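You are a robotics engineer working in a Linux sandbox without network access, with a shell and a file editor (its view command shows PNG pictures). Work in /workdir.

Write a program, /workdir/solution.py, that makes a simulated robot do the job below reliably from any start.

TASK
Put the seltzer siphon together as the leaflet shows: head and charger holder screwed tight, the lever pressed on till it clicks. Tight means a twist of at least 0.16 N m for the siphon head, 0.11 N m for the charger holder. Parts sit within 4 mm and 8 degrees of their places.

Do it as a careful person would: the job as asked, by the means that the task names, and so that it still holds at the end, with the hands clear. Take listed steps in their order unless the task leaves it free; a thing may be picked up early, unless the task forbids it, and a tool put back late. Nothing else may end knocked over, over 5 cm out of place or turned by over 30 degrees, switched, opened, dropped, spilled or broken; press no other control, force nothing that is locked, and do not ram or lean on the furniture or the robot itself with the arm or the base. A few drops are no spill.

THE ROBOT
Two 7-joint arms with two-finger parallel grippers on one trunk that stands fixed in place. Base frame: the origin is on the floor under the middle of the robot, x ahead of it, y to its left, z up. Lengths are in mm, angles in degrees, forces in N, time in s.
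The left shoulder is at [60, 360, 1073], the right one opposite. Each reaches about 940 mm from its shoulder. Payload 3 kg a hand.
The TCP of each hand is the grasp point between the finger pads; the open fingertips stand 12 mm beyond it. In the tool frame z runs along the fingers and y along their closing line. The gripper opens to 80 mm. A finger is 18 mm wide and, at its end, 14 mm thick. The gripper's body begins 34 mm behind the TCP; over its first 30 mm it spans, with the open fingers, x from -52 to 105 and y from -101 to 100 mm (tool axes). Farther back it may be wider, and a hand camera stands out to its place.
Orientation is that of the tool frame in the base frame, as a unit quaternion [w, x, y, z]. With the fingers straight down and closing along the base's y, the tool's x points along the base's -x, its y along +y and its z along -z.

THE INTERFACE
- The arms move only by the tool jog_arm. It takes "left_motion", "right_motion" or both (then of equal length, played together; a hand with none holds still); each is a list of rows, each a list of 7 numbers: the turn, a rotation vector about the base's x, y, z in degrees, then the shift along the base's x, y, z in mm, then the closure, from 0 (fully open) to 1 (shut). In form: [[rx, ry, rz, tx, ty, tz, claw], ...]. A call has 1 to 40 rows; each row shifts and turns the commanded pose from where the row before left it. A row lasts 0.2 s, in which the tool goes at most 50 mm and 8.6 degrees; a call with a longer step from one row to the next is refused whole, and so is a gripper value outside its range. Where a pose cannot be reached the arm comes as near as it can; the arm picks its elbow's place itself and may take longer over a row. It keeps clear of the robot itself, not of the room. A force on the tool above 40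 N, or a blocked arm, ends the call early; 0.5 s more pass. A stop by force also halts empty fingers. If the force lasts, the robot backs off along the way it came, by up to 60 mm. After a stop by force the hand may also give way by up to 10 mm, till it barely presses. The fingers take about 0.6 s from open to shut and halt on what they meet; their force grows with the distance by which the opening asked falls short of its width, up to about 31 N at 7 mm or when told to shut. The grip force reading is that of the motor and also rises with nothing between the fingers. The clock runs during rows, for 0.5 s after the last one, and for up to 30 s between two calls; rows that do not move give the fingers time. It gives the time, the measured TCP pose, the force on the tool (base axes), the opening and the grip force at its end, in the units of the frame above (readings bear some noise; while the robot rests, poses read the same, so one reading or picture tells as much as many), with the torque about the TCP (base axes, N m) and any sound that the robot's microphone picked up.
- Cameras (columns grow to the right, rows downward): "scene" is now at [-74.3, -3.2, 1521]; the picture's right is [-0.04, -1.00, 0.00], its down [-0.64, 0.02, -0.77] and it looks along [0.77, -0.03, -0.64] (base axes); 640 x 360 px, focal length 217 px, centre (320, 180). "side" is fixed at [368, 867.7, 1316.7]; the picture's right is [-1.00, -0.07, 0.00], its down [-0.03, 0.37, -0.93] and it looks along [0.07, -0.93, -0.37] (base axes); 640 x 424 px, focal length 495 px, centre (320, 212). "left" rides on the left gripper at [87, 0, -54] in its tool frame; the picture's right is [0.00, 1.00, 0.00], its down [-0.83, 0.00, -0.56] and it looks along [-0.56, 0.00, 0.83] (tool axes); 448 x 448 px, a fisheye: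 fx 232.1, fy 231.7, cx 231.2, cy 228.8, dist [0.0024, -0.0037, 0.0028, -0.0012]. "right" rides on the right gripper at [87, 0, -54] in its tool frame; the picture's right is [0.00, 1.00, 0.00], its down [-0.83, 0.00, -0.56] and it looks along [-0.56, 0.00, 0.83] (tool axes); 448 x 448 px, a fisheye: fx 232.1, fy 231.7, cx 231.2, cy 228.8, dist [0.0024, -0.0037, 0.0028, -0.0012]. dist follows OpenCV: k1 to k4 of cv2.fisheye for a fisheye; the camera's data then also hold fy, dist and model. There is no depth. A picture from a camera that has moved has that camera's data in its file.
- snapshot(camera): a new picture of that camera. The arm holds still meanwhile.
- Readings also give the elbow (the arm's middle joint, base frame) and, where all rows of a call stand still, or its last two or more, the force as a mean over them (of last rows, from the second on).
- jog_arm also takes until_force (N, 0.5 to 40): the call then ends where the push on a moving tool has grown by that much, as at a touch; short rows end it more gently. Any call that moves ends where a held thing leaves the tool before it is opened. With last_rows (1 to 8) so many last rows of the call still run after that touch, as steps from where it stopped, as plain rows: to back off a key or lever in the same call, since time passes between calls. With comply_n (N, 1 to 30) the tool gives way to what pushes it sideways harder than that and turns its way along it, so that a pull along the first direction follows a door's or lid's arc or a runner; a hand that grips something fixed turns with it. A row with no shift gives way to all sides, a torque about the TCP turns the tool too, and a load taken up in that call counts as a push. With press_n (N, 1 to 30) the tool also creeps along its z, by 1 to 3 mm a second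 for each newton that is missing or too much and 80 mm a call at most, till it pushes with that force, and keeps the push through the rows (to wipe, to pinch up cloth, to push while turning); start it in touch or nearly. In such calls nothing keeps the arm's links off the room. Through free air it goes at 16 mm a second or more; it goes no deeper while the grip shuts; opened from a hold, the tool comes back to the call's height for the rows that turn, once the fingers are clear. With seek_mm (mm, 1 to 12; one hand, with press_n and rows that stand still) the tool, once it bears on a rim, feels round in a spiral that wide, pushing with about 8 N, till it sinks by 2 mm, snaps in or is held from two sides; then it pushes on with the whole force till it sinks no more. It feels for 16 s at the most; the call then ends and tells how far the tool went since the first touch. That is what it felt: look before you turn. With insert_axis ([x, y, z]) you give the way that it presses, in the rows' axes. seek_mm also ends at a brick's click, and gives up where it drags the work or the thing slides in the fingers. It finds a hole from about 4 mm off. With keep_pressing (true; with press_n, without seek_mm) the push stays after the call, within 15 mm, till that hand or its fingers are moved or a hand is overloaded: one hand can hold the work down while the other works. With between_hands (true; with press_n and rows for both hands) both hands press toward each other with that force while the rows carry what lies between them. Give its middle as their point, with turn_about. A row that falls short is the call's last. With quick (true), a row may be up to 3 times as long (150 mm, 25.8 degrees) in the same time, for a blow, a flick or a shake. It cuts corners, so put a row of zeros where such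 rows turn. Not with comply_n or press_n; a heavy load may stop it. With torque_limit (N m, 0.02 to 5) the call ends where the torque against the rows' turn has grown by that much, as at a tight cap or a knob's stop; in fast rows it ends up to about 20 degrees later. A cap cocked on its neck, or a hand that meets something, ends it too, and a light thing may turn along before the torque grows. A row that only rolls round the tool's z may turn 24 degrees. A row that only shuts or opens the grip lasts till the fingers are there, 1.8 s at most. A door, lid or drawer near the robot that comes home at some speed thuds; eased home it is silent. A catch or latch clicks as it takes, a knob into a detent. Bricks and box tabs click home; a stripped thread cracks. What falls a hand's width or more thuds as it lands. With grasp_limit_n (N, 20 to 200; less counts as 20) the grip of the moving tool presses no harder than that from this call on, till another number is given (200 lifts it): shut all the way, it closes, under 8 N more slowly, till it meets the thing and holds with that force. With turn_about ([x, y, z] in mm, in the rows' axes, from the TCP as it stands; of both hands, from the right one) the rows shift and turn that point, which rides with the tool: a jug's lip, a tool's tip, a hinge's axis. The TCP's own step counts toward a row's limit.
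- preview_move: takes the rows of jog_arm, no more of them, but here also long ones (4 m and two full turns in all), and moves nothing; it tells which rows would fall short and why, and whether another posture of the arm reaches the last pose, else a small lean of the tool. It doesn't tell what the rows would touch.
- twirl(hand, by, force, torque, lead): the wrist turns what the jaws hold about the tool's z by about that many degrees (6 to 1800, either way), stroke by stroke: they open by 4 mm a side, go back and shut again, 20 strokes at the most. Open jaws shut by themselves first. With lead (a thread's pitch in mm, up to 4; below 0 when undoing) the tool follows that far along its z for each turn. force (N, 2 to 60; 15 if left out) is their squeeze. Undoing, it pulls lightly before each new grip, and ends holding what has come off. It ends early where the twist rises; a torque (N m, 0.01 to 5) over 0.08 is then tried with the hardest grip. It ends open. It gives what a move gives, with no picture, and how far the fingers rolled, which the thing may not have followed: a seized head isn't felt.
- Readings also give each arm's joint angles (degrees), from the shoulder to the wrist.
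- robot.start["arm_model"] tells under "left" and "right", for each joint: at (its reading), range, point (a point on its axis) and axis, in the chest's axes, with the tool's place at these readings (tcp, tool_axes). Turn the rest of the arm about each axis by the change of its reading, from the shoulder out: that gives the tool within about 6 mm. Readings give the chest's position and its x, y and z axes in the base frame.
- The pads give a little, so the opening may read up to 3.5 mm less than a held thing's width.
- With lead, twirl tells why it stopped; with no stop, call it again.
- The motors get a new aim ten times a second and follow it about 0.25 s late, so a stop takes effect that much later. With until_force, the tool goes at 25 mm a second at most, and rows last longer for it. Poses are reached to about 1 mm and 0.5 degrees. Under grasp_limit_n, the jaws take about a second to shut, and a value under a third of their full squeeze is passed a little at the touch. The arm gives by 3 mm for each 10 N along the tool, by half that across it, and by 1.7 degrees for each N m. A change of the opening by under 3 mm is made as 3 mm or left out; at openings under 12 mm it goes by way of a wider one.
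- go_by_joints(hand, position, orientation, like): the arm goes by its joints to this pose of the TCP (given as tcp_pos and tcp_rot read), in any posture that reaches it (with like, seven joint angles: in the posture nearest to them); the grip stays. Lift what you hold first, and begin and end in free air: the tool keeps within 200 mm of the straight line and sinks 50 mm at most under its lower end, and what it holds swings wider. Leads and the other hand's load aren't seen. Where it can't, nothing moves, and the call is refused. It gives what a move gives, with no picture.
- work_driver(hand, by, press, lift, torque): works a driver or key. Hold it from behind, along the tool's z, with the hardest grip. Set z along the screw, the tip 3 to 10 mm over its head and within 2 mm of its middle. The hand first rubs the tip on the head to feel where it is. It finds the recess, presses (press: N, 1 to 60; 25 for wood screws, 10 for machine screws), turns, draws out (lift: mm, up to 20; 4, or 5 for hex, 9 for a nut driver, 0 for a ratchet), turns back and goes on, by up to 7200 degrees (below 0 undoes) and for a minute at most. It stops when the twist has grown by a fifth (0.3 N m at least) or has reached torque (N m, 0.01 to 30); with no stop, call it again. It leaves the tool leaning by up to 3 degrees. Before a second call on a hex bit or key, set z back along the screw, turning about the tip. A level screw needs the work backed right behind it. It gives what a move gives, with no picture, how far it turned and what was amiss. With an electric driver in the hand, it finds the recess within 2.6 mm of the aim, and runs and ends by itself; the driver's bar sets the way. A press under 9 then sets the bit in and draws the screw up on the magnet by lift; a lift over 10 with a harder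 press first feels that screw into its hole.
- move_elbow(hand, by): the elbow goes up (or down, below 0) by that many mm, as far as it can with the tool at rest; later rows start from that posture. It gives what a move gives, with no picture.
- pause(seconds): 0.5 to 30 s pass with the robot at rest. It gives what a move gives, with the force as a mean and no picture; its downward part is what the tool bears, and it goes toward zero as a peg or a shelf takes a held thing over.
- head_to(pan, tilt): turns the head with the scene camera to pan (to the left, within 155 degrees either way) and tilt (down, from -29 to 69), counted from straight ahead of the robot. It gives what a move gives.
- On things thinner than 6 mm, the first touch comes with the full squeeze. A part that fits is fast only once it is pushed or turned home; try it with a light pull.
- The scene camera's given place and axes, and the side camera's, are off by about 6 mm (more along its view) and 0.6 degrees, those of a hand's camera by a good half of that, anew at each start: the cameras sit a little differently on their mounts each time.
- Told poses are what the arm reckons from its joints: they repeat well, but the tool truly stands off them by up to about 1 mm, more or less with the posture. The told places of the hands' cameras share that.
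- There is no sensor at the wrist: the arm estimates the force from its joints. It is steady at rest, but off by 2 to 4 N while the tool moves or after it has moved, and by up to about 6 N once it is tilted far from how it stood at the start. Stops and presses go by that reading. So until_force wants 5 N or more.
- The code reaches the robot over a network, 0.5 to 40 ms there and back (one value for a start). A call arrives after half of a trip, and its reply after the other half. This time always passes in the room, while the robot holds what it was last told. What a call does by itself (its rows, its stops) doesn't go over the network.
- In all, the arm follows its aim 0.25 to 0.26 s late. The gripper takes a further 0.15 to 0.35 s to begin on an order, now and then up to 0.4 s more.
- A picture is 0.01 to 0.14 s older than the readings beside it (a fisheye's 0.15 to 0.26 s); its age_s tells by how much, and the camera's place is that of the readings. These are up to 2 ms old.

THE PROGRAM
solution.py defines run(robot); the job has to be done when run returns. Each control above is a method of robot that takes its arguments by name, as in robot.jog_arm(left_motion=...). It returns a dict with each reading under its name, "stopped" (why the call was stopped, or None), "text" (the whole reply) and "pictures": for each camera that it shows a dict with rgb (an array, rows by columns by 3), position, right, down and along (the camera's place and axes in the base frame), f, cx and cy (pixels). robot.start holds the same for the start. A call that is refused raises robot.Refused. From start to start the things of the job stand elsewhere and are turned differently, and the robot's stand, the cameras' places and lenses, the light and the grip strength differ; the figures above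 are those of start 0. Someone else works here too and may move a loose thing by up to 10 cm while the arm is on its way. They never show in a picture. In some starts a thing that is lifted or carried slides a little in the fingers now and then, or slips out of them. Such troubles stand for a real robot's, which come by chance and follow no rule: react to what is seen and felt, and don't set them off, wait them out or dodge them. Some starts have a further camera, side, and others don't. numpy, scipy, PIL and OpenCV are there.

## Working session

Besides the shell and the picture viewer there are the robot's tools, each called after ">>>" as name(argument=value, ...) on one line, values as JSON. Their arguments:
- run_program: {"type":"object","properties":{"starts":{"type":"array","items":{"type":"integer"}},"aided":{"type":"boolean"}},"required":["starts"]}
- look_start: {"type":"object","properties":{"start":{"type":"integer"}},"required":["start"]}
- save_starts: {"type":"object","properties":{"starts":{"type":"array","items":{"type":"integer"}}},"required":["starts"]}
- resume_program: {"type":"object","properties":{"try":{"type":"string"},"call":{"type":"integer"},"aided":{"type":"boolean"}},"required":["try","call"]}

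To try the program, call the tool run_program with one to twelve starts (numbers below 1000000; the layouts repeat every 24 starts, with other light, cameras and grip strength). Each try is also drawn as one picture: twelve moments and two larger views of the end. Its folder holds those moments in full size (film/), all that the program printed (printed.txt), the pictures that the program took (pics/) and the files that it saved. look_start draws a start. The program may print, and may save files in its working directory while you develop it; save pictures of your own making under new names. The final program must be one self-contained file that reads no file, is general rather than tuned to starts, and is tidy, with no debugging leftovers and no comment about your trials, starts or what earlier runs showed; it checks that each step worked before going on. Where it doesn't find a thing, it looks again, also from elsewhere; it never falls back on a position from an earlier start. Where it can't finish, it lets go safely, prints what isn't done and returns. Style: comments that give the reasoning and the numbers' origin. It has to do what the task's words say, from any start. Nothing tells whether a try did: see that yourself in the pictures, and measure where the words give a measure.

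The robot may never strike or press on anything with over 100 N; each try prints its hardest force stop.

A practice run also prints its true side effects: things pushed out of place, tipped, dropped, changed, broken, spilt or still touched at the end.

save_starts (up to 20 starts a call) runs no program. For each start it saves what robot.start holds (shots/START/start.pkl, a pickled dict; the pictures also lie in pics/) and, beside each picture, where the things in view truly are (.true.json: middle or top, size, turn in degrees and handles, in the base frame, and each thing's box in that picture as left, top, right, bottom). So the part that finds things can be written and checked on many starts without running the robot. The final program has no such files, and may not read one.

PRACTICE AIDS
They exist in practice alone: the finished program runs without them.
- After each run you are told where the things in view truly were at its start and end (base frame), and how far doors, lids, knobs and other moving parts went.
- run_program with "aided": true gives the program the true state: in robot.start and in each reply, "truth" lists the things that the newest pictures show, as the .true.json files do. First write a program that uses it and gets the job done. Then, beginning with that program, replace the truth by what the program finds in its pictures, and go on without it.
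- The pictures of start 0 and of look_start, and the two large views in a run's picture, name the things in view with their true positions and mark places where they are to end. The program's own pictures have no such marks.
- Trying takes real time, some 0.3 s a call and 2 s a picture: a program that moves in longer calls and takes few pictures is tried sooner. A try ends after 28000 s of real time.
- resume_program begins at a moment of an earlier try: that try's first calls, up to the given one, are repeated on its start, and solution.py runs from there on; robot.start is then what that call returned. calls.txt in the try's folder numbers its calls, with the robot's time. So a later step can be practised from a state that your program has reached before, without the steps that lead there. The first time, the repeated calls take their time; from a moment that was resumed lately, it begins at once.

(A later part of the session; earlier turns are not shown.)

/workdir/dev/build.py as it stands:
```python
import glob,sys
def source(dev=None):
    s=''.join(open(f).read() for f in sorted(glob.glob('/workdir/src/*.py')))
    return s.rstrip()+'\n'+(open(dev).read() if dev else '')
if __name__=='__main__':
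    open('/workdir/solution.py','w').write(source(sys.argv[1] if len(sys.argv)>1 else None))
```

```bash
cd /workdir && cp -r src dev/src_053 && python3 dev/build.py && awk 'length>100' solution.py | wc -l && python3 -c "import solution" && (python3 -m pyflakes solution.py 2>&1 | head); grep -n -i -E "open\(|truth|pickle|start [0-9]|trial|earlier run|debug|TODO" solution.py; cat src/a_base.py src/b_shapes.py
```

```text
0
python3.13: No module named pyflakes
"""Puts the seltzer siphon together: sleeve, seal, riser tube, head, lever, charger, holder.

Every part has a small solid model. The hand cameras find the parts by colour, and the
outlines of the models are then fitted to the edges in the pictures. Grasps and ways are
chosen by playing them through on a model of the arms. One hand brings a part while the
other watches from the side; for screwing, the other hand holds the bottle.
Lengths are in mm and angles in degrees; a pose is a 4 x 4 matrix.
"""
import contextlib
import itertools
import math
import operator
from typing import NamedTuple

import cv2
import numpy as np
from scipy import ndimage
from scipy.spatial import KDTree
from scipy.spatial.distance import cdist
from scipy.spatial.transform import Rotation

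HANDS = ("left", "right")
OTHER = {"left": "right", "right": "left"}
SIDE = {"left": 1, "right": -1}
SHOULDERS = {hand: np.array([60.0, 360.0 * SIDE[hand], 1073.0]) for hand in HANDS}
TABLE = 730.0  # height of the bench top
UP = np.array([0.0, 0.0, 1.0])


class Trouble(Exception):
    """A step did not work out; it may after a new look."""


class NoWay(Trouble):
    """A hand can't get to its goal as things stand. Nothing has moved."""


class Gone(Trouble):
    """A close look doesn't show a thing where it was."""


# ---------------------------------------------------------------------------- poses

def shift(x=0.0, y=0.0, z=0.0):
    pose = np.eye(4)
    pose[:3, 3] = x, y, z
    return pose


def turn(x=0.0, y=0.0, z=0.0):
    """The pose that turns by this rotation vector."""
    pose = np.eye(4)
    pose[:3, :3] = cv2.Rodrigues(np.radians([x, y, z]))[0]
    return pose


def inverse(pose):
    return np.linalg.inv(pose)


def carried(pose, points):
    """Points (or one point) of the pose's own frame, in the outer frame."""
    return np.asarray(points, float) @ pose[:3, :3].T + pose[:3, 3]


def wrapped(angle):
    return (angle + 180) % 360 - 180


def heading(vector):
    return math.degrees(math.atan2(vector[1], vector[0]))


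def lean(pose):
    """How far the pose's z axis is off the vertical."""
    return math.degrees(math.acos(np.clip(pose[2, 2], -1, 1)))


def length(vectors):
    return np.linalg.norm(vectors, axis=-1)


def unit(vectors):
    return vectors / (length(vectors)[..., None] + 1e-12)


def turn_between(first, second):
    """The rotation vector, in base axes, that leads from one pose to another."""
    change = second[..., :3, :3] @ np.swapaxes(first[..., :3, :3], -1, -2)
    return Rotation.from_matrix(change).as_rotvec(degrees=True)


def tool_pose(point, yaw=0.0, tilt=0.0):
    """Fingers down, then swung by tilt toward the heading yaw. The camera trails behind."""
    return shift(*point) @ turn(z=yaw) @ turn(y=180 - tilt)


def level(*yaws):
    """The level directions that have these headings."""
    return tuple(tuple(turn(z=yaw)[:3, 0]) for yaw in yaws)


AROUND, ENDWISE = level(*range(0, 360, 15)), ((0, 0, 1), (0, 0, -1))

# ---------------------------------------------------------------------------- shapes

GREY, BLACK, BLUE, RED, BRASS, WOOD = range(6)


class Solid:
    """A polygon (counterclockwise) spun round z or, if a width is given, drawn out along y.

    It carries samples of its edges with the normals of the two faces that meet there. Seen
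    from a camera, a sample is on the outline if only one of the two faces the camera.
    """
    FACETS = 48  # the outline of a round piece is then right to 0.2 % of its radius
    CELL = 0.25

    def __init__(self, stuff, polygon, pose=np.eye(4), width=None):
        self.stuff, self.pose, self.width = stuff, pose, width
        self.undo = inverse(pose)
        corners = np.array(polygon, float)
        self.low = corners.min(0) - 1
        cells = np.round((corners - self.low) / self.CELL).astype(np.int32)
        if width is None:
            cells[corners[:, 0] == 0, 0] = 0
        section = np.zeros(cells.max(0)[::-1] + 5, np.uint8)
        # Shrunk by half a millimetre, so that a ray that grazes the solid passes.
        self.section = cv2.erode(cv2.fillPoly(section, [cells], 1), np.ones((5, 5))) > 0
        sides = np.roll(corners, -1, 0) - corners
        normals = unit(sides[:, ::-1] * [1, -1])
        rows = []
        for corner, side, after, before in zip(corners, sides, normals, np.roll(normals, 1, 0)):
            sharp = before @ side < 0 and before @ after < 0.8
            in_bore = width is None and min(before[0], after[0]) < -0.1
            along = corner + self.spread(length(side))[:, None] * side
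            sampler = self.spun if width is None else self.drawn
            rows += sampler(corner, along, unit(side), before, after, (sharp, in_bore, 0))
        rows = np.vstack([np.hstack(np.broadcast_arrays(*row)) for row in rows]).reshape(-1, 5, 3)
        self.marks = rows[:, 4, :2] > 0
        self.samples = rows[:, :4] @ pose[:3, :3].T  # point, tangent and the two normals
        self.samples[:, 0] += pose[:3, 3]

    @staticmethod
    def spread(span):
        count = math.ceil(span / 2.5)
        return (np.arange(count) + 0.5) / count

    def spun(self, corner, along, tangent, before, after, marks):
        def ring(pair, count, phase=0.0):
            angle = (np.arange(count) + phase) * 2 * np.pi / count
            return np.c_[pair[0] * np.cos(angle), pair[0] * np.sin(angle), np.full(count, pair[1])]

        n = self.FACETS
        rows = [(ring(point, n), ring(tangent, n), ring(after, n, -0.5), ring(after, n, 0.5), 0)
                for point in along if point[0] > 0]
        if corner[0] > 0:
            n = 4 * math.ceil(corner[0] * 0.8)
            rows.append((ring(corner, n), ring((1, 0), n, n / 4), ring(before, n), ring(after, n),
                         marks))
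        return rows

    def drawn(self, corner, along, tangent, before, after, marks):
        def lifted(pairs, y=0.0):
            return np.insert(np.atleast_2d(pairs), 1, 0.0, axis=1) + np.outer(y, (0, 1, 0))

        across = (self.spread(self.width) - 0.5) * self.width
        rows = [(lifted(corner, across), (0, 1, 0), lifted(before), lifted(after), marks)]
        rows += [(lifted(point, across[1::2]), (0, 1, 0), lifted(after), lifted(after), 0)
                 for point in along[1::2]]
        return rows + [(lifted(along, end * self.width / 2), lifted(tangent), lifted(after),
                        (0, end, 0), (1, 0, 0)) for end in (-1, 1)]

    def holds(self, points):
        x, y, z = carried(self.undo, points).T
        flat = np.c_[np.hypot(x, y) if self.width is None else x, z]
        cell = np.clip(((flat - self.low) / self.CELL + 0.5).astype(int), 0,
                       np.array(self.section.shape[::-1]) - 1)
        inside = self.section[cell[:, 1], cell[:, 0]]
        return inside if self.width is None else inside & (abs(y) < self.width / 2 - 0.5)


class Shape:
    def __init__(self, *solids, trusted=None):
        self.solids = solids
        samples = np.concatenate([solid.samples for solid in solids])
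        self.low, self.high = samples[:, 0].min(0), samples[:, 0].max(0)
        self.middle, self.top = (self.low + self.high) / 2, self.high * UP
        mixed = np.random.default_rng(0).permutation(len(samples))  # any first few are then fair
        if trusted:
            mixed = mixed[trusted(samples[mixed, 0])]
        self.samples, self.points = samples[mixed], samples[mixed, 0]
        self.sharp, self.in_bore = np.concatenate([solid.marks for solid in solids])[mixed].T
        self.stuff = np.concatenate([[solid.stuff] * len(solid.marks) for solid in solids])[mixed]

    def hides(self, points, eye):
        """Which of the points have this shape between them and the eye (all in its frame)."""
        rays = unit(eye - points) + 1e-9
        # Only the stretch of a ray inside the bounding box is walked, in steps of 1.2 mm.
        cuts = np.sort([(self.low - points) / rays, (self.high - points) / rays], axis=0)
        enter = np.maximum(cuts[0].max(1), 0)
        leave = np.minimum(cuts[1].min(1), length(eye - points))
        steps = np.arange(0.6, length(self.high - self.low), 1.2)
        ray, step = np.nonzero(steps < (leave - enter)[:, None])
        probes = points[ray] + rays[ray] * (enter[ray] + steps[step])[:, None]
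        hidden = np.zeros(len(points), bool)
        for solid in self.solids if len(ray) else ():
            hidden[ray[solid.holds(probes)]] = True
        return hidden


def rod(radius, low, high, bore=0.0):
    return [(bore, low), (radius, low), (radius, high), (bore, high)]


# The sizes are measured on the parts. Each has its origin on its axis, at the end that
# points down in the finished siphon. The head has its spout along x and its socket along y;
# the lever's bar points along -x, so on the siphon both are turned alike, as in the leaflet.
SOCKET = 39.6
BELLY = Solid(BLUE, [(0, 0), (31, 0), (31, 122.5), (29.7, 131.5), (27.2, 140), (17, 156), (0, 156)])
SHAPES = {
    "belly": Shape(BELLY),
    "bottle": Shape(BELLY, Solid(GREY, rod(17, 156, 177.6, 14.3))),
    "sleeve": Shape(
        Solid(GREY, [(8.4, 0), (12.75, 0), (12.75, 55), (16.5, 55), (16.5, 59), (8.4, 59)])),
    "seal": Shape(Solid(RED, rod(16, 0, 5, 5.5))),
    "tube": Shape(
        Solid(GREY, [(0, 0), (4, 0), (4, 159.5), (13.6, 159.5), (13.6, 162), (5.9, 162),
                     (5.9, 177.6), (0, 177.6)])),
    "head": Shape(
        Solid(BLACK, rod(24, 1.3, 15, 22)),
        Solid(GREY, [(18, 0), (23.6, 0), (23.8, 15), (23, 37), (20.5, 45.8), (14, 53.6), (0, 53.6),
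                     (0, 15), (18, 15)]),
        Solid(BRASS, rod(3.4, 53.6, 63.5)),
        Solid(BRASS, [(0, 17.3), (11.9, 17.3), (11.9, 49.2), (10, 49.2), (10, 22), (0, 22)],
              shift(y=SOCKET)),
        Solid(GREY, rod(4.1, 20, 47), shift(z=37) @ turn(y=90)),
        Solid(GREY, rod(4.3, 0, 23.5), shift(46, 0, 37) @ turn(y=146))),
    "lever": Shape(
        Solid(BLACK, [(0, 0), (9.5, 0), (9.5, 13), (7.4, 16.8), (0, 16.8)]),
        Solid(BLACK, [(-51, 0.8), (-7, 0.8), (-7, 10.2), (-51, 10.2)], width=12.2)),
    "charger": Shape(
        Solid(BRASS, [(0, 0), (4.1, 0), (4.1, 8.5), (8.8, 19), (8.8, 57), (7, 61.5), (4, 64.2),
                      (0, 65)])),
    "holder": Shape(
        Solid(BLACK, [(13.4, 0), (15.6, 0), (15.6, 49), (11, 57), (0, 57), (0, 52), (13.4, 47)])),
    "rack": Shape(Solid(WOOD, [(-85, 0), (85, 0), (85, 40), (-85, 40)], width=50)),
    "peg": Shape(
        Solid(WOOD, [(0, 0), (20, 0), (20, 6), (9, 6), (9, 20), (4, 20), (4, 27), (0, 27)])),
}
# A finger, with x outward from the face of its pad and z as in the tool frame. Only the
# outer part of the black pad has edges that show against any background.
FINGER = Shape(
    Solid(BLACK, [(0, -4.8), (9, -4.8), (9, 10), (0, 10)], width=18.4),
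    Solid(GREY, [(9.2, 10), (9.2, -8), (17, -21), (17, -40), (25, -40), (25, -21), (14, -4),
                 (14, 10)], width=18),
    trusted=lambda points: abs(points[:, 0] - 6) < 3.1)
# The gripper's body, as far as it can get into a camera's way.
PALM = Shape(Solid(GREY, [(-22, -105), (22, -105), (22, -33), (-22, -33)], width=204))


class Body:
    """A thing with a pose: in the base frame or, while a hand has it, in that tool's frame."""

    def __init__(self, shape, pose, hand=None):
        self.shape, self.pose, self.hand = shape, pose, hand

    @property
    def middle(self):
        return carried(self.pose, self.shape.middle)

    def covers(self, point):
        """Whether the point lies over or under the body, or within 8 mm of that."""
        return length(carried(self.pose, self.shape.points)[:, :2] - point[:2]).min() < 8


def cloud(bodies):
    return np.vstack([np.empty((0, 3))]
                     + [carried(body.pose, body.shape.points[:900]) for body in bodies])
```

```bash
cd /workdir && cat src/d_find.py; sed -n 1,150p src/e_arm.py
```

```text
# ---------------------------------------------------------------------------- finding things

STEP = 4.0
BENCH_X, BENCH_Y = np.arange(450, 1040, STEP), np.arange(-760, 560, STEP)


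def bench_plane(height):
    return np.stack(np.broadcast_arrays(BENCH_X[:, None], BENCH_Y, height), -1)


def grounded(name, pose):
    """The pose, shifted so that the thing touches the bench and has its middle over the origin."""
    shape = SHAPES[name]
    lowest = carried(pose, shape.points)[:, 2].min()
    return shift(*-carried(pose, shape.middle)[:2], TABLE - lowest) @ pose


def resting(name, tilt=0.0, side=0.0):
    """The pose of a thing on the bench that leans toward this side of its own."""
    return grounded(name, turn(y=tilt) @ turn(z=-side))


# The ways in which things come to rest: the faces of their convex hulls that lie under their
# middles of weight. The head can lie on any two of spout, socket, pin and skirt.
RESTS = {name: [resting(name, *way) for way in ways] for name, ways in {
    "belly": [(0, 0)], "bottle": [(0, 0)], "rack": [(0, 0)], "seal": [(0, 0), (90, 0)],
    "tube": [(86.6, 0)], "charger": [(90, 0)],
    "sleeve": [(0, 0), (86.1, 0), (180, 0)], "holder": [(90, 0), (0, 0), (180, 0)],
    "head": [(0, 0), (45, 50), (92, 165), (98, -71), (131, -61), (151, 25)],
    "lever": [(0, 0), (96, 94), (96, -94), (171, 180)]}.items()}
SEAL_ON_PEG = shift(z=20)
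IN_RACK = {"tube": [shift(z=6)], "sleeve": [shift(-55, 0, 20), shift(55, 0, 20)]}
SET_UP = {"seal": [SEAL_ON_PEG @ resting("seal")], "charger": [resting("charger")]}
# A fallen part may also end up on the rack, or leaning on that or on another thing.
ON_RACK = {name: [shift(z=40) @ rest for rest in RESTS[name]]
           for name in ("sleeve", "seal", "lever", "holder")}
PROPPED = {name: [resting(name, tilt) for tilt in tilts] for name, tilts in {
    "sleeve": (25, 50, 130, 155), "seal": (18, 45, 72), "tube": (73, 100, 58, 115, 43, 28)}.items()}
# The tube can also hang by its flange from the rim of the seal, outside the bottle.
HANGING = [turn(z=yaw) @ shift(41, 0, 28) @ turn(y=-5) for yaw in range(0, 360, 10)]

# What gives each thing away: its stuff, and the middle and radius of the patch made of it.
SIGNS = {"belly": (BLUE, (0, 0, 80), 31), "bottle": (BLUE, (0, 0, 80), 31),
         "rack": (WOOD, (0, 0, 30), 40), "seal": (RED, (0, 0, 3), 15),
         "head": (BRASS, (0, SOCKET, 36), 11), "charger": (BRASS, (0, 0, 38), 9),
         "holder": (BLACK, (0, 0, 28), 18), "lever": (BLACK, (-18, 0, 6), 12),
         "sleeve": (GREY, (0, 0, 32), 18), "tube": (GREY, (0, 0, 100), 9)}


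def laid_on_plane(pictures, images, height):
    """The pictures' images on a level plane: NaN where it is out of sight or seen too flatly."""
    plane = bench_plane(height)
    return np.array([np.where(unit(picture.camera[:3, 3] - plane)[..., 2] > 0.42,
                              read_at(image, picture.project(plane), np.nan), np.nan)
                     for picture, image in zip(pictures, images)])


def busy(picture):
    """An image of where the picture shows an edge or a colour, as bare bench doesn't."""
    image = length(np.hypot(*picture.slope(0.7))[..., :3]) > 0.16
    image |= likeness(cv2.GaussianBlur(picture.tones, (0, 0), 1), GREY) < 0.7
    return cv2.dilate(image.astype(np.float32), np.ones((3, 3)))


def patches(picture, stuff, others):
    """An image of where the stuff may be: NaN where known things are in the way."""
    like = busy(picture) if stuff == GREY else likeness(picture.tones, stuff)
    if stuff == BLACK:
        # It counts where it stands out from what is around, which a shadow doesn't.
        light = cv2.GaussianBlur(picture.tones[..., 0], (0, 0), 1) + 0.02
        around = cv2.morphologyEx(light, cv2.MORPH_CLOSE,
                                  cv2.getStructuringElement(cv2.MORPH_ELLIPSE, (35, 35)))
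        like = like * ramp(np.log(around / light), 0.2, 0.45)
    return np.where(picture.clear(others) > 0, like, np.nan).astype(np.float32)


def patches_on(rack, picture, stuff, others):
    """Like patches(), but with the rack as a background, against which plain stuff shows well."""
    image = patches(picture, stuff, [rack, *others])
    within = cv2.erode(picture.clear(others) - picture.clear([rack, *others]), np.ones((11, 11)))
    return np.where(within > 0, likeness(picture.tones, stuff), image).astype(np.float32)


def suspects(pictures, images, height, radius, longest, taken):
    """The middles of patches on which the images agree at this height, the best one first.

    Left out are long rims, what lies over or under one of the points that are taken, and
    what is too far off for either arm.
    """
    layers, plane = laid_on_plane(pictures, images, height), bench_plane(height)
    like = (np.nansum(layers, 0) / (np.isfinite(layers).sum(0) + 0.5)) ** 2
    like *= KDTree(taken[:, :2]).query(plane[..., :2], distance_upper_bound=8)[0] > 7
    like *= np.min([length(plane - shoulder) for shoulder in SHOULDERS.values()], 0) < 1000
    size = radius / STEP
    patch = ndimage.gaussian_filter(like, 0.6 * size) - ndimage.gaussian_filter(like, 2 * size)
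    while patch.max() > 0.03:
        blobs = ndimage.label(patch > 0.4 * patch.max())[0]
        blob = blobs == blobs.flat[patch.argmax()]
        if np.ptp(plane[blob], axis=0).max() < longest:
            yield np.average(plane[blob], 0, patch[blob])
        patch[ndimage.binary_dilation(blob, iterations=round(size))] = 0


def best_views(pictures, body, others, count):
    """The pictures that show the body largest and least hidden."""
    def merit(picture):
        points = carried(picture.pose_of(body), body.shape.points[:30])
        seen = picture.shows(points, [*picture.grippers, *others]).mean()
        return seen ** 2 / length(points[0] - picture.camera[:3, 3])

    merits = [merit(picture) for picture in pictures]
    return [pictures[n] for n in np.argsort(merits)[::-1][:count] if merits[n] > 0.3 * max(merits)]


def is_round(name, pose):
    """Whether turning the part about the vertical changes nothing."""
    return name not in ("head", "lever", "rack") and abs(pose[2, 2]) > 0.95


def guesses(name, rest, point, pictures, others):
    """Rough poses for a part that has its patch at this point: the turns that suit the edges."""
    pivot, centred = shift(*point), shift(*-carried(rest, SIGNS[name][1])) @ rest
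    views = best_views(pictures, Body(SHAPES[name], pivot @ centred), others, 2)
    slack, tries = 0.3 * np.ptp(carried(rest, SHAPES[name].points)[:, 0]) + 3, []
    for yaw in [0] if is_round(name, rest) else range(0, 360, 20):
        body = Body(SHAPES[name], pivot @ turn(z=yaw) @ centred)
        for share in (1, 0.3):
            spread = share * np.array([slack, 8, 0, 0, 0, 11])
            play = Play([body], spread, body.pose @ inverse(centred))
            score = search(views, lambda _, body=body: [body], play, count=int(30 * share * slack))
        tries.append((score, body.pose))
    # The ends of a long part look much alike, so the runners-up get their chance.
    return [pose for _, pose in sorted(tries, key=lambda each: -each[0])[:4]]


NO_MATCH, SCORE = (None, 0.0), operator.itemgetter(1)  # a match is a body and its agreement


def rolled_over(lever):
    """The poses that the lever may have where it lies, with its bar pointing the same way."""
    spot = shift(*lever.middle[:2]) @ turn(z=heading(lever.pose[:3, 0]))
    return [spot @ turn(z=-heading(rest[:3, 0])) @ rest for rest in RESTS["lever"]]


def right_side_up(pictures, lever, others):
    """How well the pictures bear out that the lever's bore points up, or doesn't (0 to 1).

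    The outline is much the same either way, but the bore has a fifth of its rim's brightness.
    Close views tell nothing: the glossy hub then mirrors the dark gripper.
    """
    half, votes = lever.shape.top / 2, []
    rings = np.multiply.outer((1.5, 7), AROUND) + carried(lever.pose, half) + half
    for picture in pictures:
        if (picture.camera[2, 3] - rings[0, 0, 2] > 110
                and picture.shows(rings[1], [*picture.grippers, *others]).all()):
            middle, rim = np.median(read_at(picture.tones[..., 0], picture.project(rings)), 1)
            hollow = ramp(middle / max(rim, 0.01), 0.7, 0.3)
            votes.append(hollow if lean(lever.pose) > 150 else 1 - hollow)
    return np.mean(votes) if votes else 1.0


def flange_shows(picture, sleeve):
    """Whether a picture from above shows the sleeve's flange, rather than an empty neck.

    Their outlines are alike, but the flange is brighter than the bench and the neck is dark inside.
    """
    ring = carried(sleeve.pose, 11.5 * np.array(AROUND) + sleeve.shape.top)
    return np.percentile(read_at(picture.tones[..., 0], picture.project(ring)), 25) > 0.65


def settled(name, pose, pictures, others, slack=3.0):
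    """The part fitted to the pictures near a pose, and how well they bear it out (0 to 1)."""
    body = Body(SHAPES[name], pose)
    views = best_views(pictures, body, others, 4)
    spread = np.array([1, 1, 0, 0, 0, 0 if is_round(name, pose) else 1.5])
    search(views, lambda _: [body], Play([body], slack * spread, shift(*body.middle)), others)
    # In a flat view, the arm's small error in height would pass for a large one in distance.
    spread[2] = 0.3
    fit(views, [body], [Play([body], 2 * spread, shift(*body.middle))], others, (3, 2))
    score = agreement(views, body, others)
    if name == "lever":
        score *= right_side_up(views, body, others)
    body.pose[2, 3] = pose[2, 3]
    return body, score


def turned_head(pose, pictures, others):
    """The pose of a head that is at this place, but may be turned any way."""
    return max((settled("head", pose @ turn(z=yaw), pictures, others, 6)
                for yaw in range(0, 360, 15)), key=SCORE)[0].pose


def propped(name, pose, pictures, others):
    """Like settled(), but height and lean are open too."""
    body = Body(SHAPES[name], pose)
    views = best_views(pictures, body, others, 4)
    angle = min(math.degrees(30 / length(body.shape.high - body.shape.low)), 18)
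    spread = np.array([8, 8, 8, angle, angle, angle])
    for share in (1, 0.4):
        search(views, lambda _: [body], Play([body], share * spread, shift(*body.middle)), others,
               4000)
    fit(views, [body], [Play([body], spread / 4, shift(*body.middle))], others, (3, 2))
    return body, agreement(views, body, others) * (cloud([body])[:, 2].min() > TABLE - 4)


def find(name, rests, pictures, others, clutter, fitted=settled):
    """The best match for the part anywhere on the bench, in one of these ways to rest.

    Glassware has edges enough to suit any outline, so a match amid the clutter counts less.
    """
    stuff, sign, radius = SIGNS[name]
    alike = [] if stuff in (RED, BLUE) else others  # what could be taken for the part
    images = [patches(picture, stuff, alike) for picture in pictures]
    for rack in [body for body in alike if body.shape is SHAPES["rack"] and fitted is propped]:
        alike = [body for body in alike if body is not rack]
        images = [patches_on(rack, picture, stuff, alike) for picture in pictures]
    taken, crowd = np.vstack([cloud(alike), clutter[clutter[:, 2] < TABLE + 30]]), KDTree(clutter)
    longest = length(SHAPES[name].high - SHAPES[name].low) + 30
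    points = [suspects(pictures, images, carried(rest, sign)[2], radius, longest, taken)
              for rest in rests]
    best = NO_MATCH
    for _ in range(6):
        for rest, point in zip(rests, [next(each, None) for each in points]):
            for pose in () if point is None else guesses(name, rest, point, pictures, others):
                body, score = fitted(name, pose, pictures, others)
                room = np.median(crowd.query(cloud([body])[:100])[0])
                score -= 0.35 * ramp(room, 20 if score > LIKELY else 36, 14)
                best = max(best, (body, score), key=SCORE)
        if SCORE(best) > SURE:
            break
    for _ in range(2 if fitted is propped and SCORE(best) > LIKELY else 0):  # a lean settles slowly
        best = max(best, propped(name, best[0].pose, pictures, others), key=SCORE)
    return best


def front_edge(pictures):
    """The x at which the bench begins: the strongest line across its plane, near the robot."""
    layers = laid_on_plane(pictures, [picture.tones[..., 0] for picture in pictures], TABLE)
    steps = np.clip(layers[:, 2:] - layers[:, :-2], -0.2, 0.2)[:, BENCH_X[1:-1] < 680]
    lines = np.nansum(steps, (0, 2)) / (np.isfinite(steps).sum((0, 2)) + 200)
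    return BENCH_X[1 + abs(lines).argmax()]


def strangers(pictures, known, edge):
    """Points that fill whatever else stands on the bench, and some of the air around it.

    A point is taken where nearly all pictures are busy.
    """
    images = [patches(picture, GREY, known) for picture in pictures]
    heights, taken = TABLE + np.arange(4, 100, 6), []
    for height in heights:
        layers = laid_on_plane(pictures, images, height)
        taken.append(np.nansum(layers, 0) > np.maximum(0.9 * np.isfinite(layers).sum(0), 1.5))
    lumps = ndimage.label(np.array(taken) & (BENCH_X[:, None] > edge + 30), np.ones((3, 3, 3)))[0]
    real = (lumps > 0) & (np.bincount(lumps.ravel()) > 40)[lumps]  # smaller lumps are chance
    points = np.array([bench_plane(height) for height in heights])[real]
    return np.unique(np.round(points / 8), axis=0) * 8


# ---------------------------------------------------------------------------- arms

def spots_of(poses, hand):
    """Tool poses as x, y, z, yaw and two swings. Ways are straight lines in these numbers.

    The last joint spans 328 degrees. The yaw is counted from the middle of that span, which
    turns with the arm, so that no way leads across the gap.
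    """
    poses = np.reshape(poses, (-1, 4, 4))
    turned = Rotation.from_matrix((poses @ turn(y=180))[:, :3, :3])
    _, _, z, w = turned.as_quat().T
    reach = poses[:, :3, 3] - SHOULDERS[hand]
    middle = np.degrees(np.arctan2(reach[:, 1], reach[:, 0])) - 45 * SIDE[hand]
    yaw = middle + wrapped(np.degrees(2 * np.arctan2(z, w)) - middle)
    swing = (Rotation.from_rotvec(-yaw[:, None] * UP, True) * turned).as_rotvec(True)
    return np.c_[poses[:, :3, 3], yaw, swing[:, :2]]


def poses_at(spots):
    flat = np.reshape(spots, (-1, 6))
    poses = np.tile(np.eye(4), (len(flat), 1, 1))
    poses[:, :3, 3] = flat[:, :3]
    poses[:, :3, :3] = (Rotation.from_rotvec(flat[:, 3:4] * UP, True)
                        * Rotation.from_rotvec(flat[:, [4, 5, 3]] * (1, 1, 0), True)).as_matrix()
    return (poses @ turn(y=180)).reshape(*np.shape(spots)[:-1], 4, 4)


def way_through(spots, step=40.0, swing=7.5):
    """The tool's pose after each row of a move through the spots, at step mm a row."""
    rows = []
    for first, second in zip(spots, spots[1:]):
        change = second - first
        count = max(length(change[:3]) / step, length(change[3:]) / swing, 1)
        rows += list(np.linspace(first, second, math.ceil(count) + 1)[1:])
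    return poses_at(np.array(rows))


def hand_balls(opening):
    """Balls (x, y, z, radius in the tool frame) that fill fingers, gripper, camera and wrist."""
    fingers = [(x, side * (opening / 2 + y), z, radius) for side in (1, -1)
               for x, y, z, radius in ((3, 7, 5, 7), (-3, 7, 5, 7), (0, 9, -4, 8.5),
                                       (0, 14, -14, 8.5), (0, 17, -25, 10))]
    body = [(0, y, z, 22.5) for y in range(-80, 81, 16) for z in (-55, -80)]
    rest = [(-39, 0, -61, 19), (90, 0, -66, 23), (55, 0, -75, 12), (0, 0, -100, 40),
            (0, 0, -140, 48), (0, 0, -190, 52), (0, 0, -240, 52), (0, 70, -126, 31),
            (0, -70, -126, 31)]
    return np.array(fingers + body + rest, float)


def placed_balls(poses, balls):
    centres = np.einsum("...ij,bj->...bi", poses[..., :3, :3], balls[:, :3])
    centres += poses[..., None, :3, 3]
    return np.concatenate([centres, np.broadcast_to(balls[:, 3:], centres[..., :1].shape)], -1)


class Arm:
    """Plays moves through on the arm's model, many at a time."""

    def __init__(self, hand, model, chest):
        self.hand, self.zero = hand, np.array(model["at"], float)
        self.limits = np.array(model["range"], float)
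        self.limits[3, 0] = 33  # the elbow is straight at 27 degrees
        self.points = carried(chest, model["point"])
        self.axes = unit(np.array(model["axis"]) @ chest[:3, :3].T)
        self.tool = shift(*model["tcp"])
        self.tool[:3, :3] = np.transpose(model["tool_axes"])
        self.tool = chest @ self.tool
        self.twists = np.zeros((7, 4, 4))
        self.twists[:, :3, :3] = np.cross(np.eye(3), self.axes[:, None])
        self.twists[:, :3, 3] = np.cross(self.points, self.axes)
        # The forearm runs back from the wrist. That is wide along its hinge, and has a thick
        # plate on the side toward the other arm. Balls: back, inward, across, radius.
        balls = np.array(
            [(back, 0, 0, 58) for back in range(0, 400, 55)]
            + [(back, inward, 0, 42) for back in range(0, 200, 55) for inward in (-75, 75)]
            + [(back, 102, across, 30) for back in range(-15, 190, 35) for across in (-24, 24)])
        back = self.axes[4] * np.sign(self.axes[4] @ (self.points[3] - self.points[4]))
        ways = [back, -SIDE[hand] * self.axes[5], np.cross(back, self.axes[5])]
        self.forearm = np.c_[self.points[4] + balls[:, :3] @ ways, balls[:, 3]]
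        self.home = tool_pose((500, 400 * SIDE[hand], 1090))
        self.home_joints = self.reach(self.home[None], self.zero, self.tool)[0][0]

    def links(self, joints):
        angles = np.radians(joints - self.zero)[..., None, None]
        steps = (np.eye(4) + np.sin(angles) * self.twists
                 + (1 - np.cos(angles)) * (self.twists @ self.twists))
        return np.stack(list(itertools.accumulate(np.moveaxis(steps, -3, 0), np.matmul)), -3)

    def follow(self, joints, ways):
        """The joints along ways[row, n], and the strain on each way (inf: it can't be gone).

        The robot takes the smallest joint motion that does a row, and so does this.
        """
        # A joint that is near its end already may come back from there.
        low = np.minimum(self.limits[:, 0], joints - 6)
        high = np.maximum(self.limits[:, 1], joints + 6)
        joints = np.tile(joints, (ways.shape[1], 1))
        track, lost = [], np.zeros(len(joints), bool)
        for row, goals in enumerate([*ways, ways[-1], ways[-1], ways[-1]]):
            links = self.links(joints)
            tools = links[:, 6] @ self.tool
            axes = np.einsum("nkij,kj->nki", links[..., :3, :3], self.axes)
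            pivots = np.einsum("nkij,kj->nki", links[..., :3, :3], self.points) + links[..., :3, 3]
            rates = np.concatenate([np.cross(axes, tools[:, None, :3, 3] - pivots) / 300, axes], 2)
            miss = np.c_[(goals - tools)[:, :3, 3] / 300, np.radians(turn_between(tools, goals))]
            solved = np.linalg.solve(rates.transpose(0, 2, 1) @ rates + 1e-3 * np.eye(6),
                                     miss[..., None])
            joints = joints + np.degrees(rates @ solved)[..., 0]
            lost |= length(miss) > (0.01 if row > len(ways) + 1 else 0.6)
            track.append(joints)
        track = np.array(track)
        leeway = np.minimum(track - low, high - track).min(0)
        strain = (np.maximum(25 - leeway, 0) ** 2).sum(1) / 200
        return track, np.where(lost | (leeway.min(1) < 3), np.inf, strain)

    def reach(self, goals, joints=None, tool=None):
        """The joints at each of the goals and the strain, coming straight from home."""
        first = spots_of(self.home if tool is None else tool, self.hand)
        ways = poses_at(np.linspace(first, spots_of(goals, self.hand), 16)[1:])
        track, strain = self.follow(self.home_joints if joints is None else joints, ways)
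        return track[-1], strain

    def balls(self, joints, tools, opening):
        return np.concatenate([placed_balls(tools, hand_balls(opening)),
                               placed_balls(self.links(joints)[..., 4, :, :], self.forearm)], -2)


def gaps(balls, points):
    """The least room between each set of balls[n, :] and the points, up to 40 mm."""
    room = np.full(balls.shape[:-1], 40.0)
    if len(points):
        reach = balls[..., 3:] + 40
        near = ((balls[..., :3] > points.min(0) - reach)
                & (balls[..., :3] < points.max(0) + reach)).all(-1)
        distance = KDTree(points).query(balls[near][:, :3], distance_upper_bound=100)[0]
        room[near] = np.minimum(distance - balls[near][:, 3], 40)
    return room.min(-1)


BARRED = 200.0  # what costs more than this isn't done


def crowding(room):
    """The cost of passing this close: none from 25 mm on, barred under 4 mm."""
    return (np.maximum(25 - room, 0) / 10) ** 2 + 2 * BARRED * np.maximum(4.5 - room, 0)


def jostling(balls, theirs):
    """The cost of each set of balls[n, :] beside those of the other arm.
```

```bash
cd /workdir && python3 dev/build.py && tail -12 solution.py && md5sum solution.py && cp solution.py dev/solution_053.py
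```

```text
}


def run(robot):
    job, to_do = Job(robot), list(STEPS)
    try:
        while to_do and job.attempt(*STEPS[to_do[0]]):
            to_do.pop(0)
    except Exception as error:  # whatever the reason, the hands have to let go
        print(f"Giving up: {error!r}")
    job.leave(STEPS[to_do[0]][1] if to_do else "bottle")
    print("Not done: " + "; ".join(to_do) if to_do else "The siphon is put together.")
806fa182ffc5c3c84cbd080b08639ef2  solution.py
```

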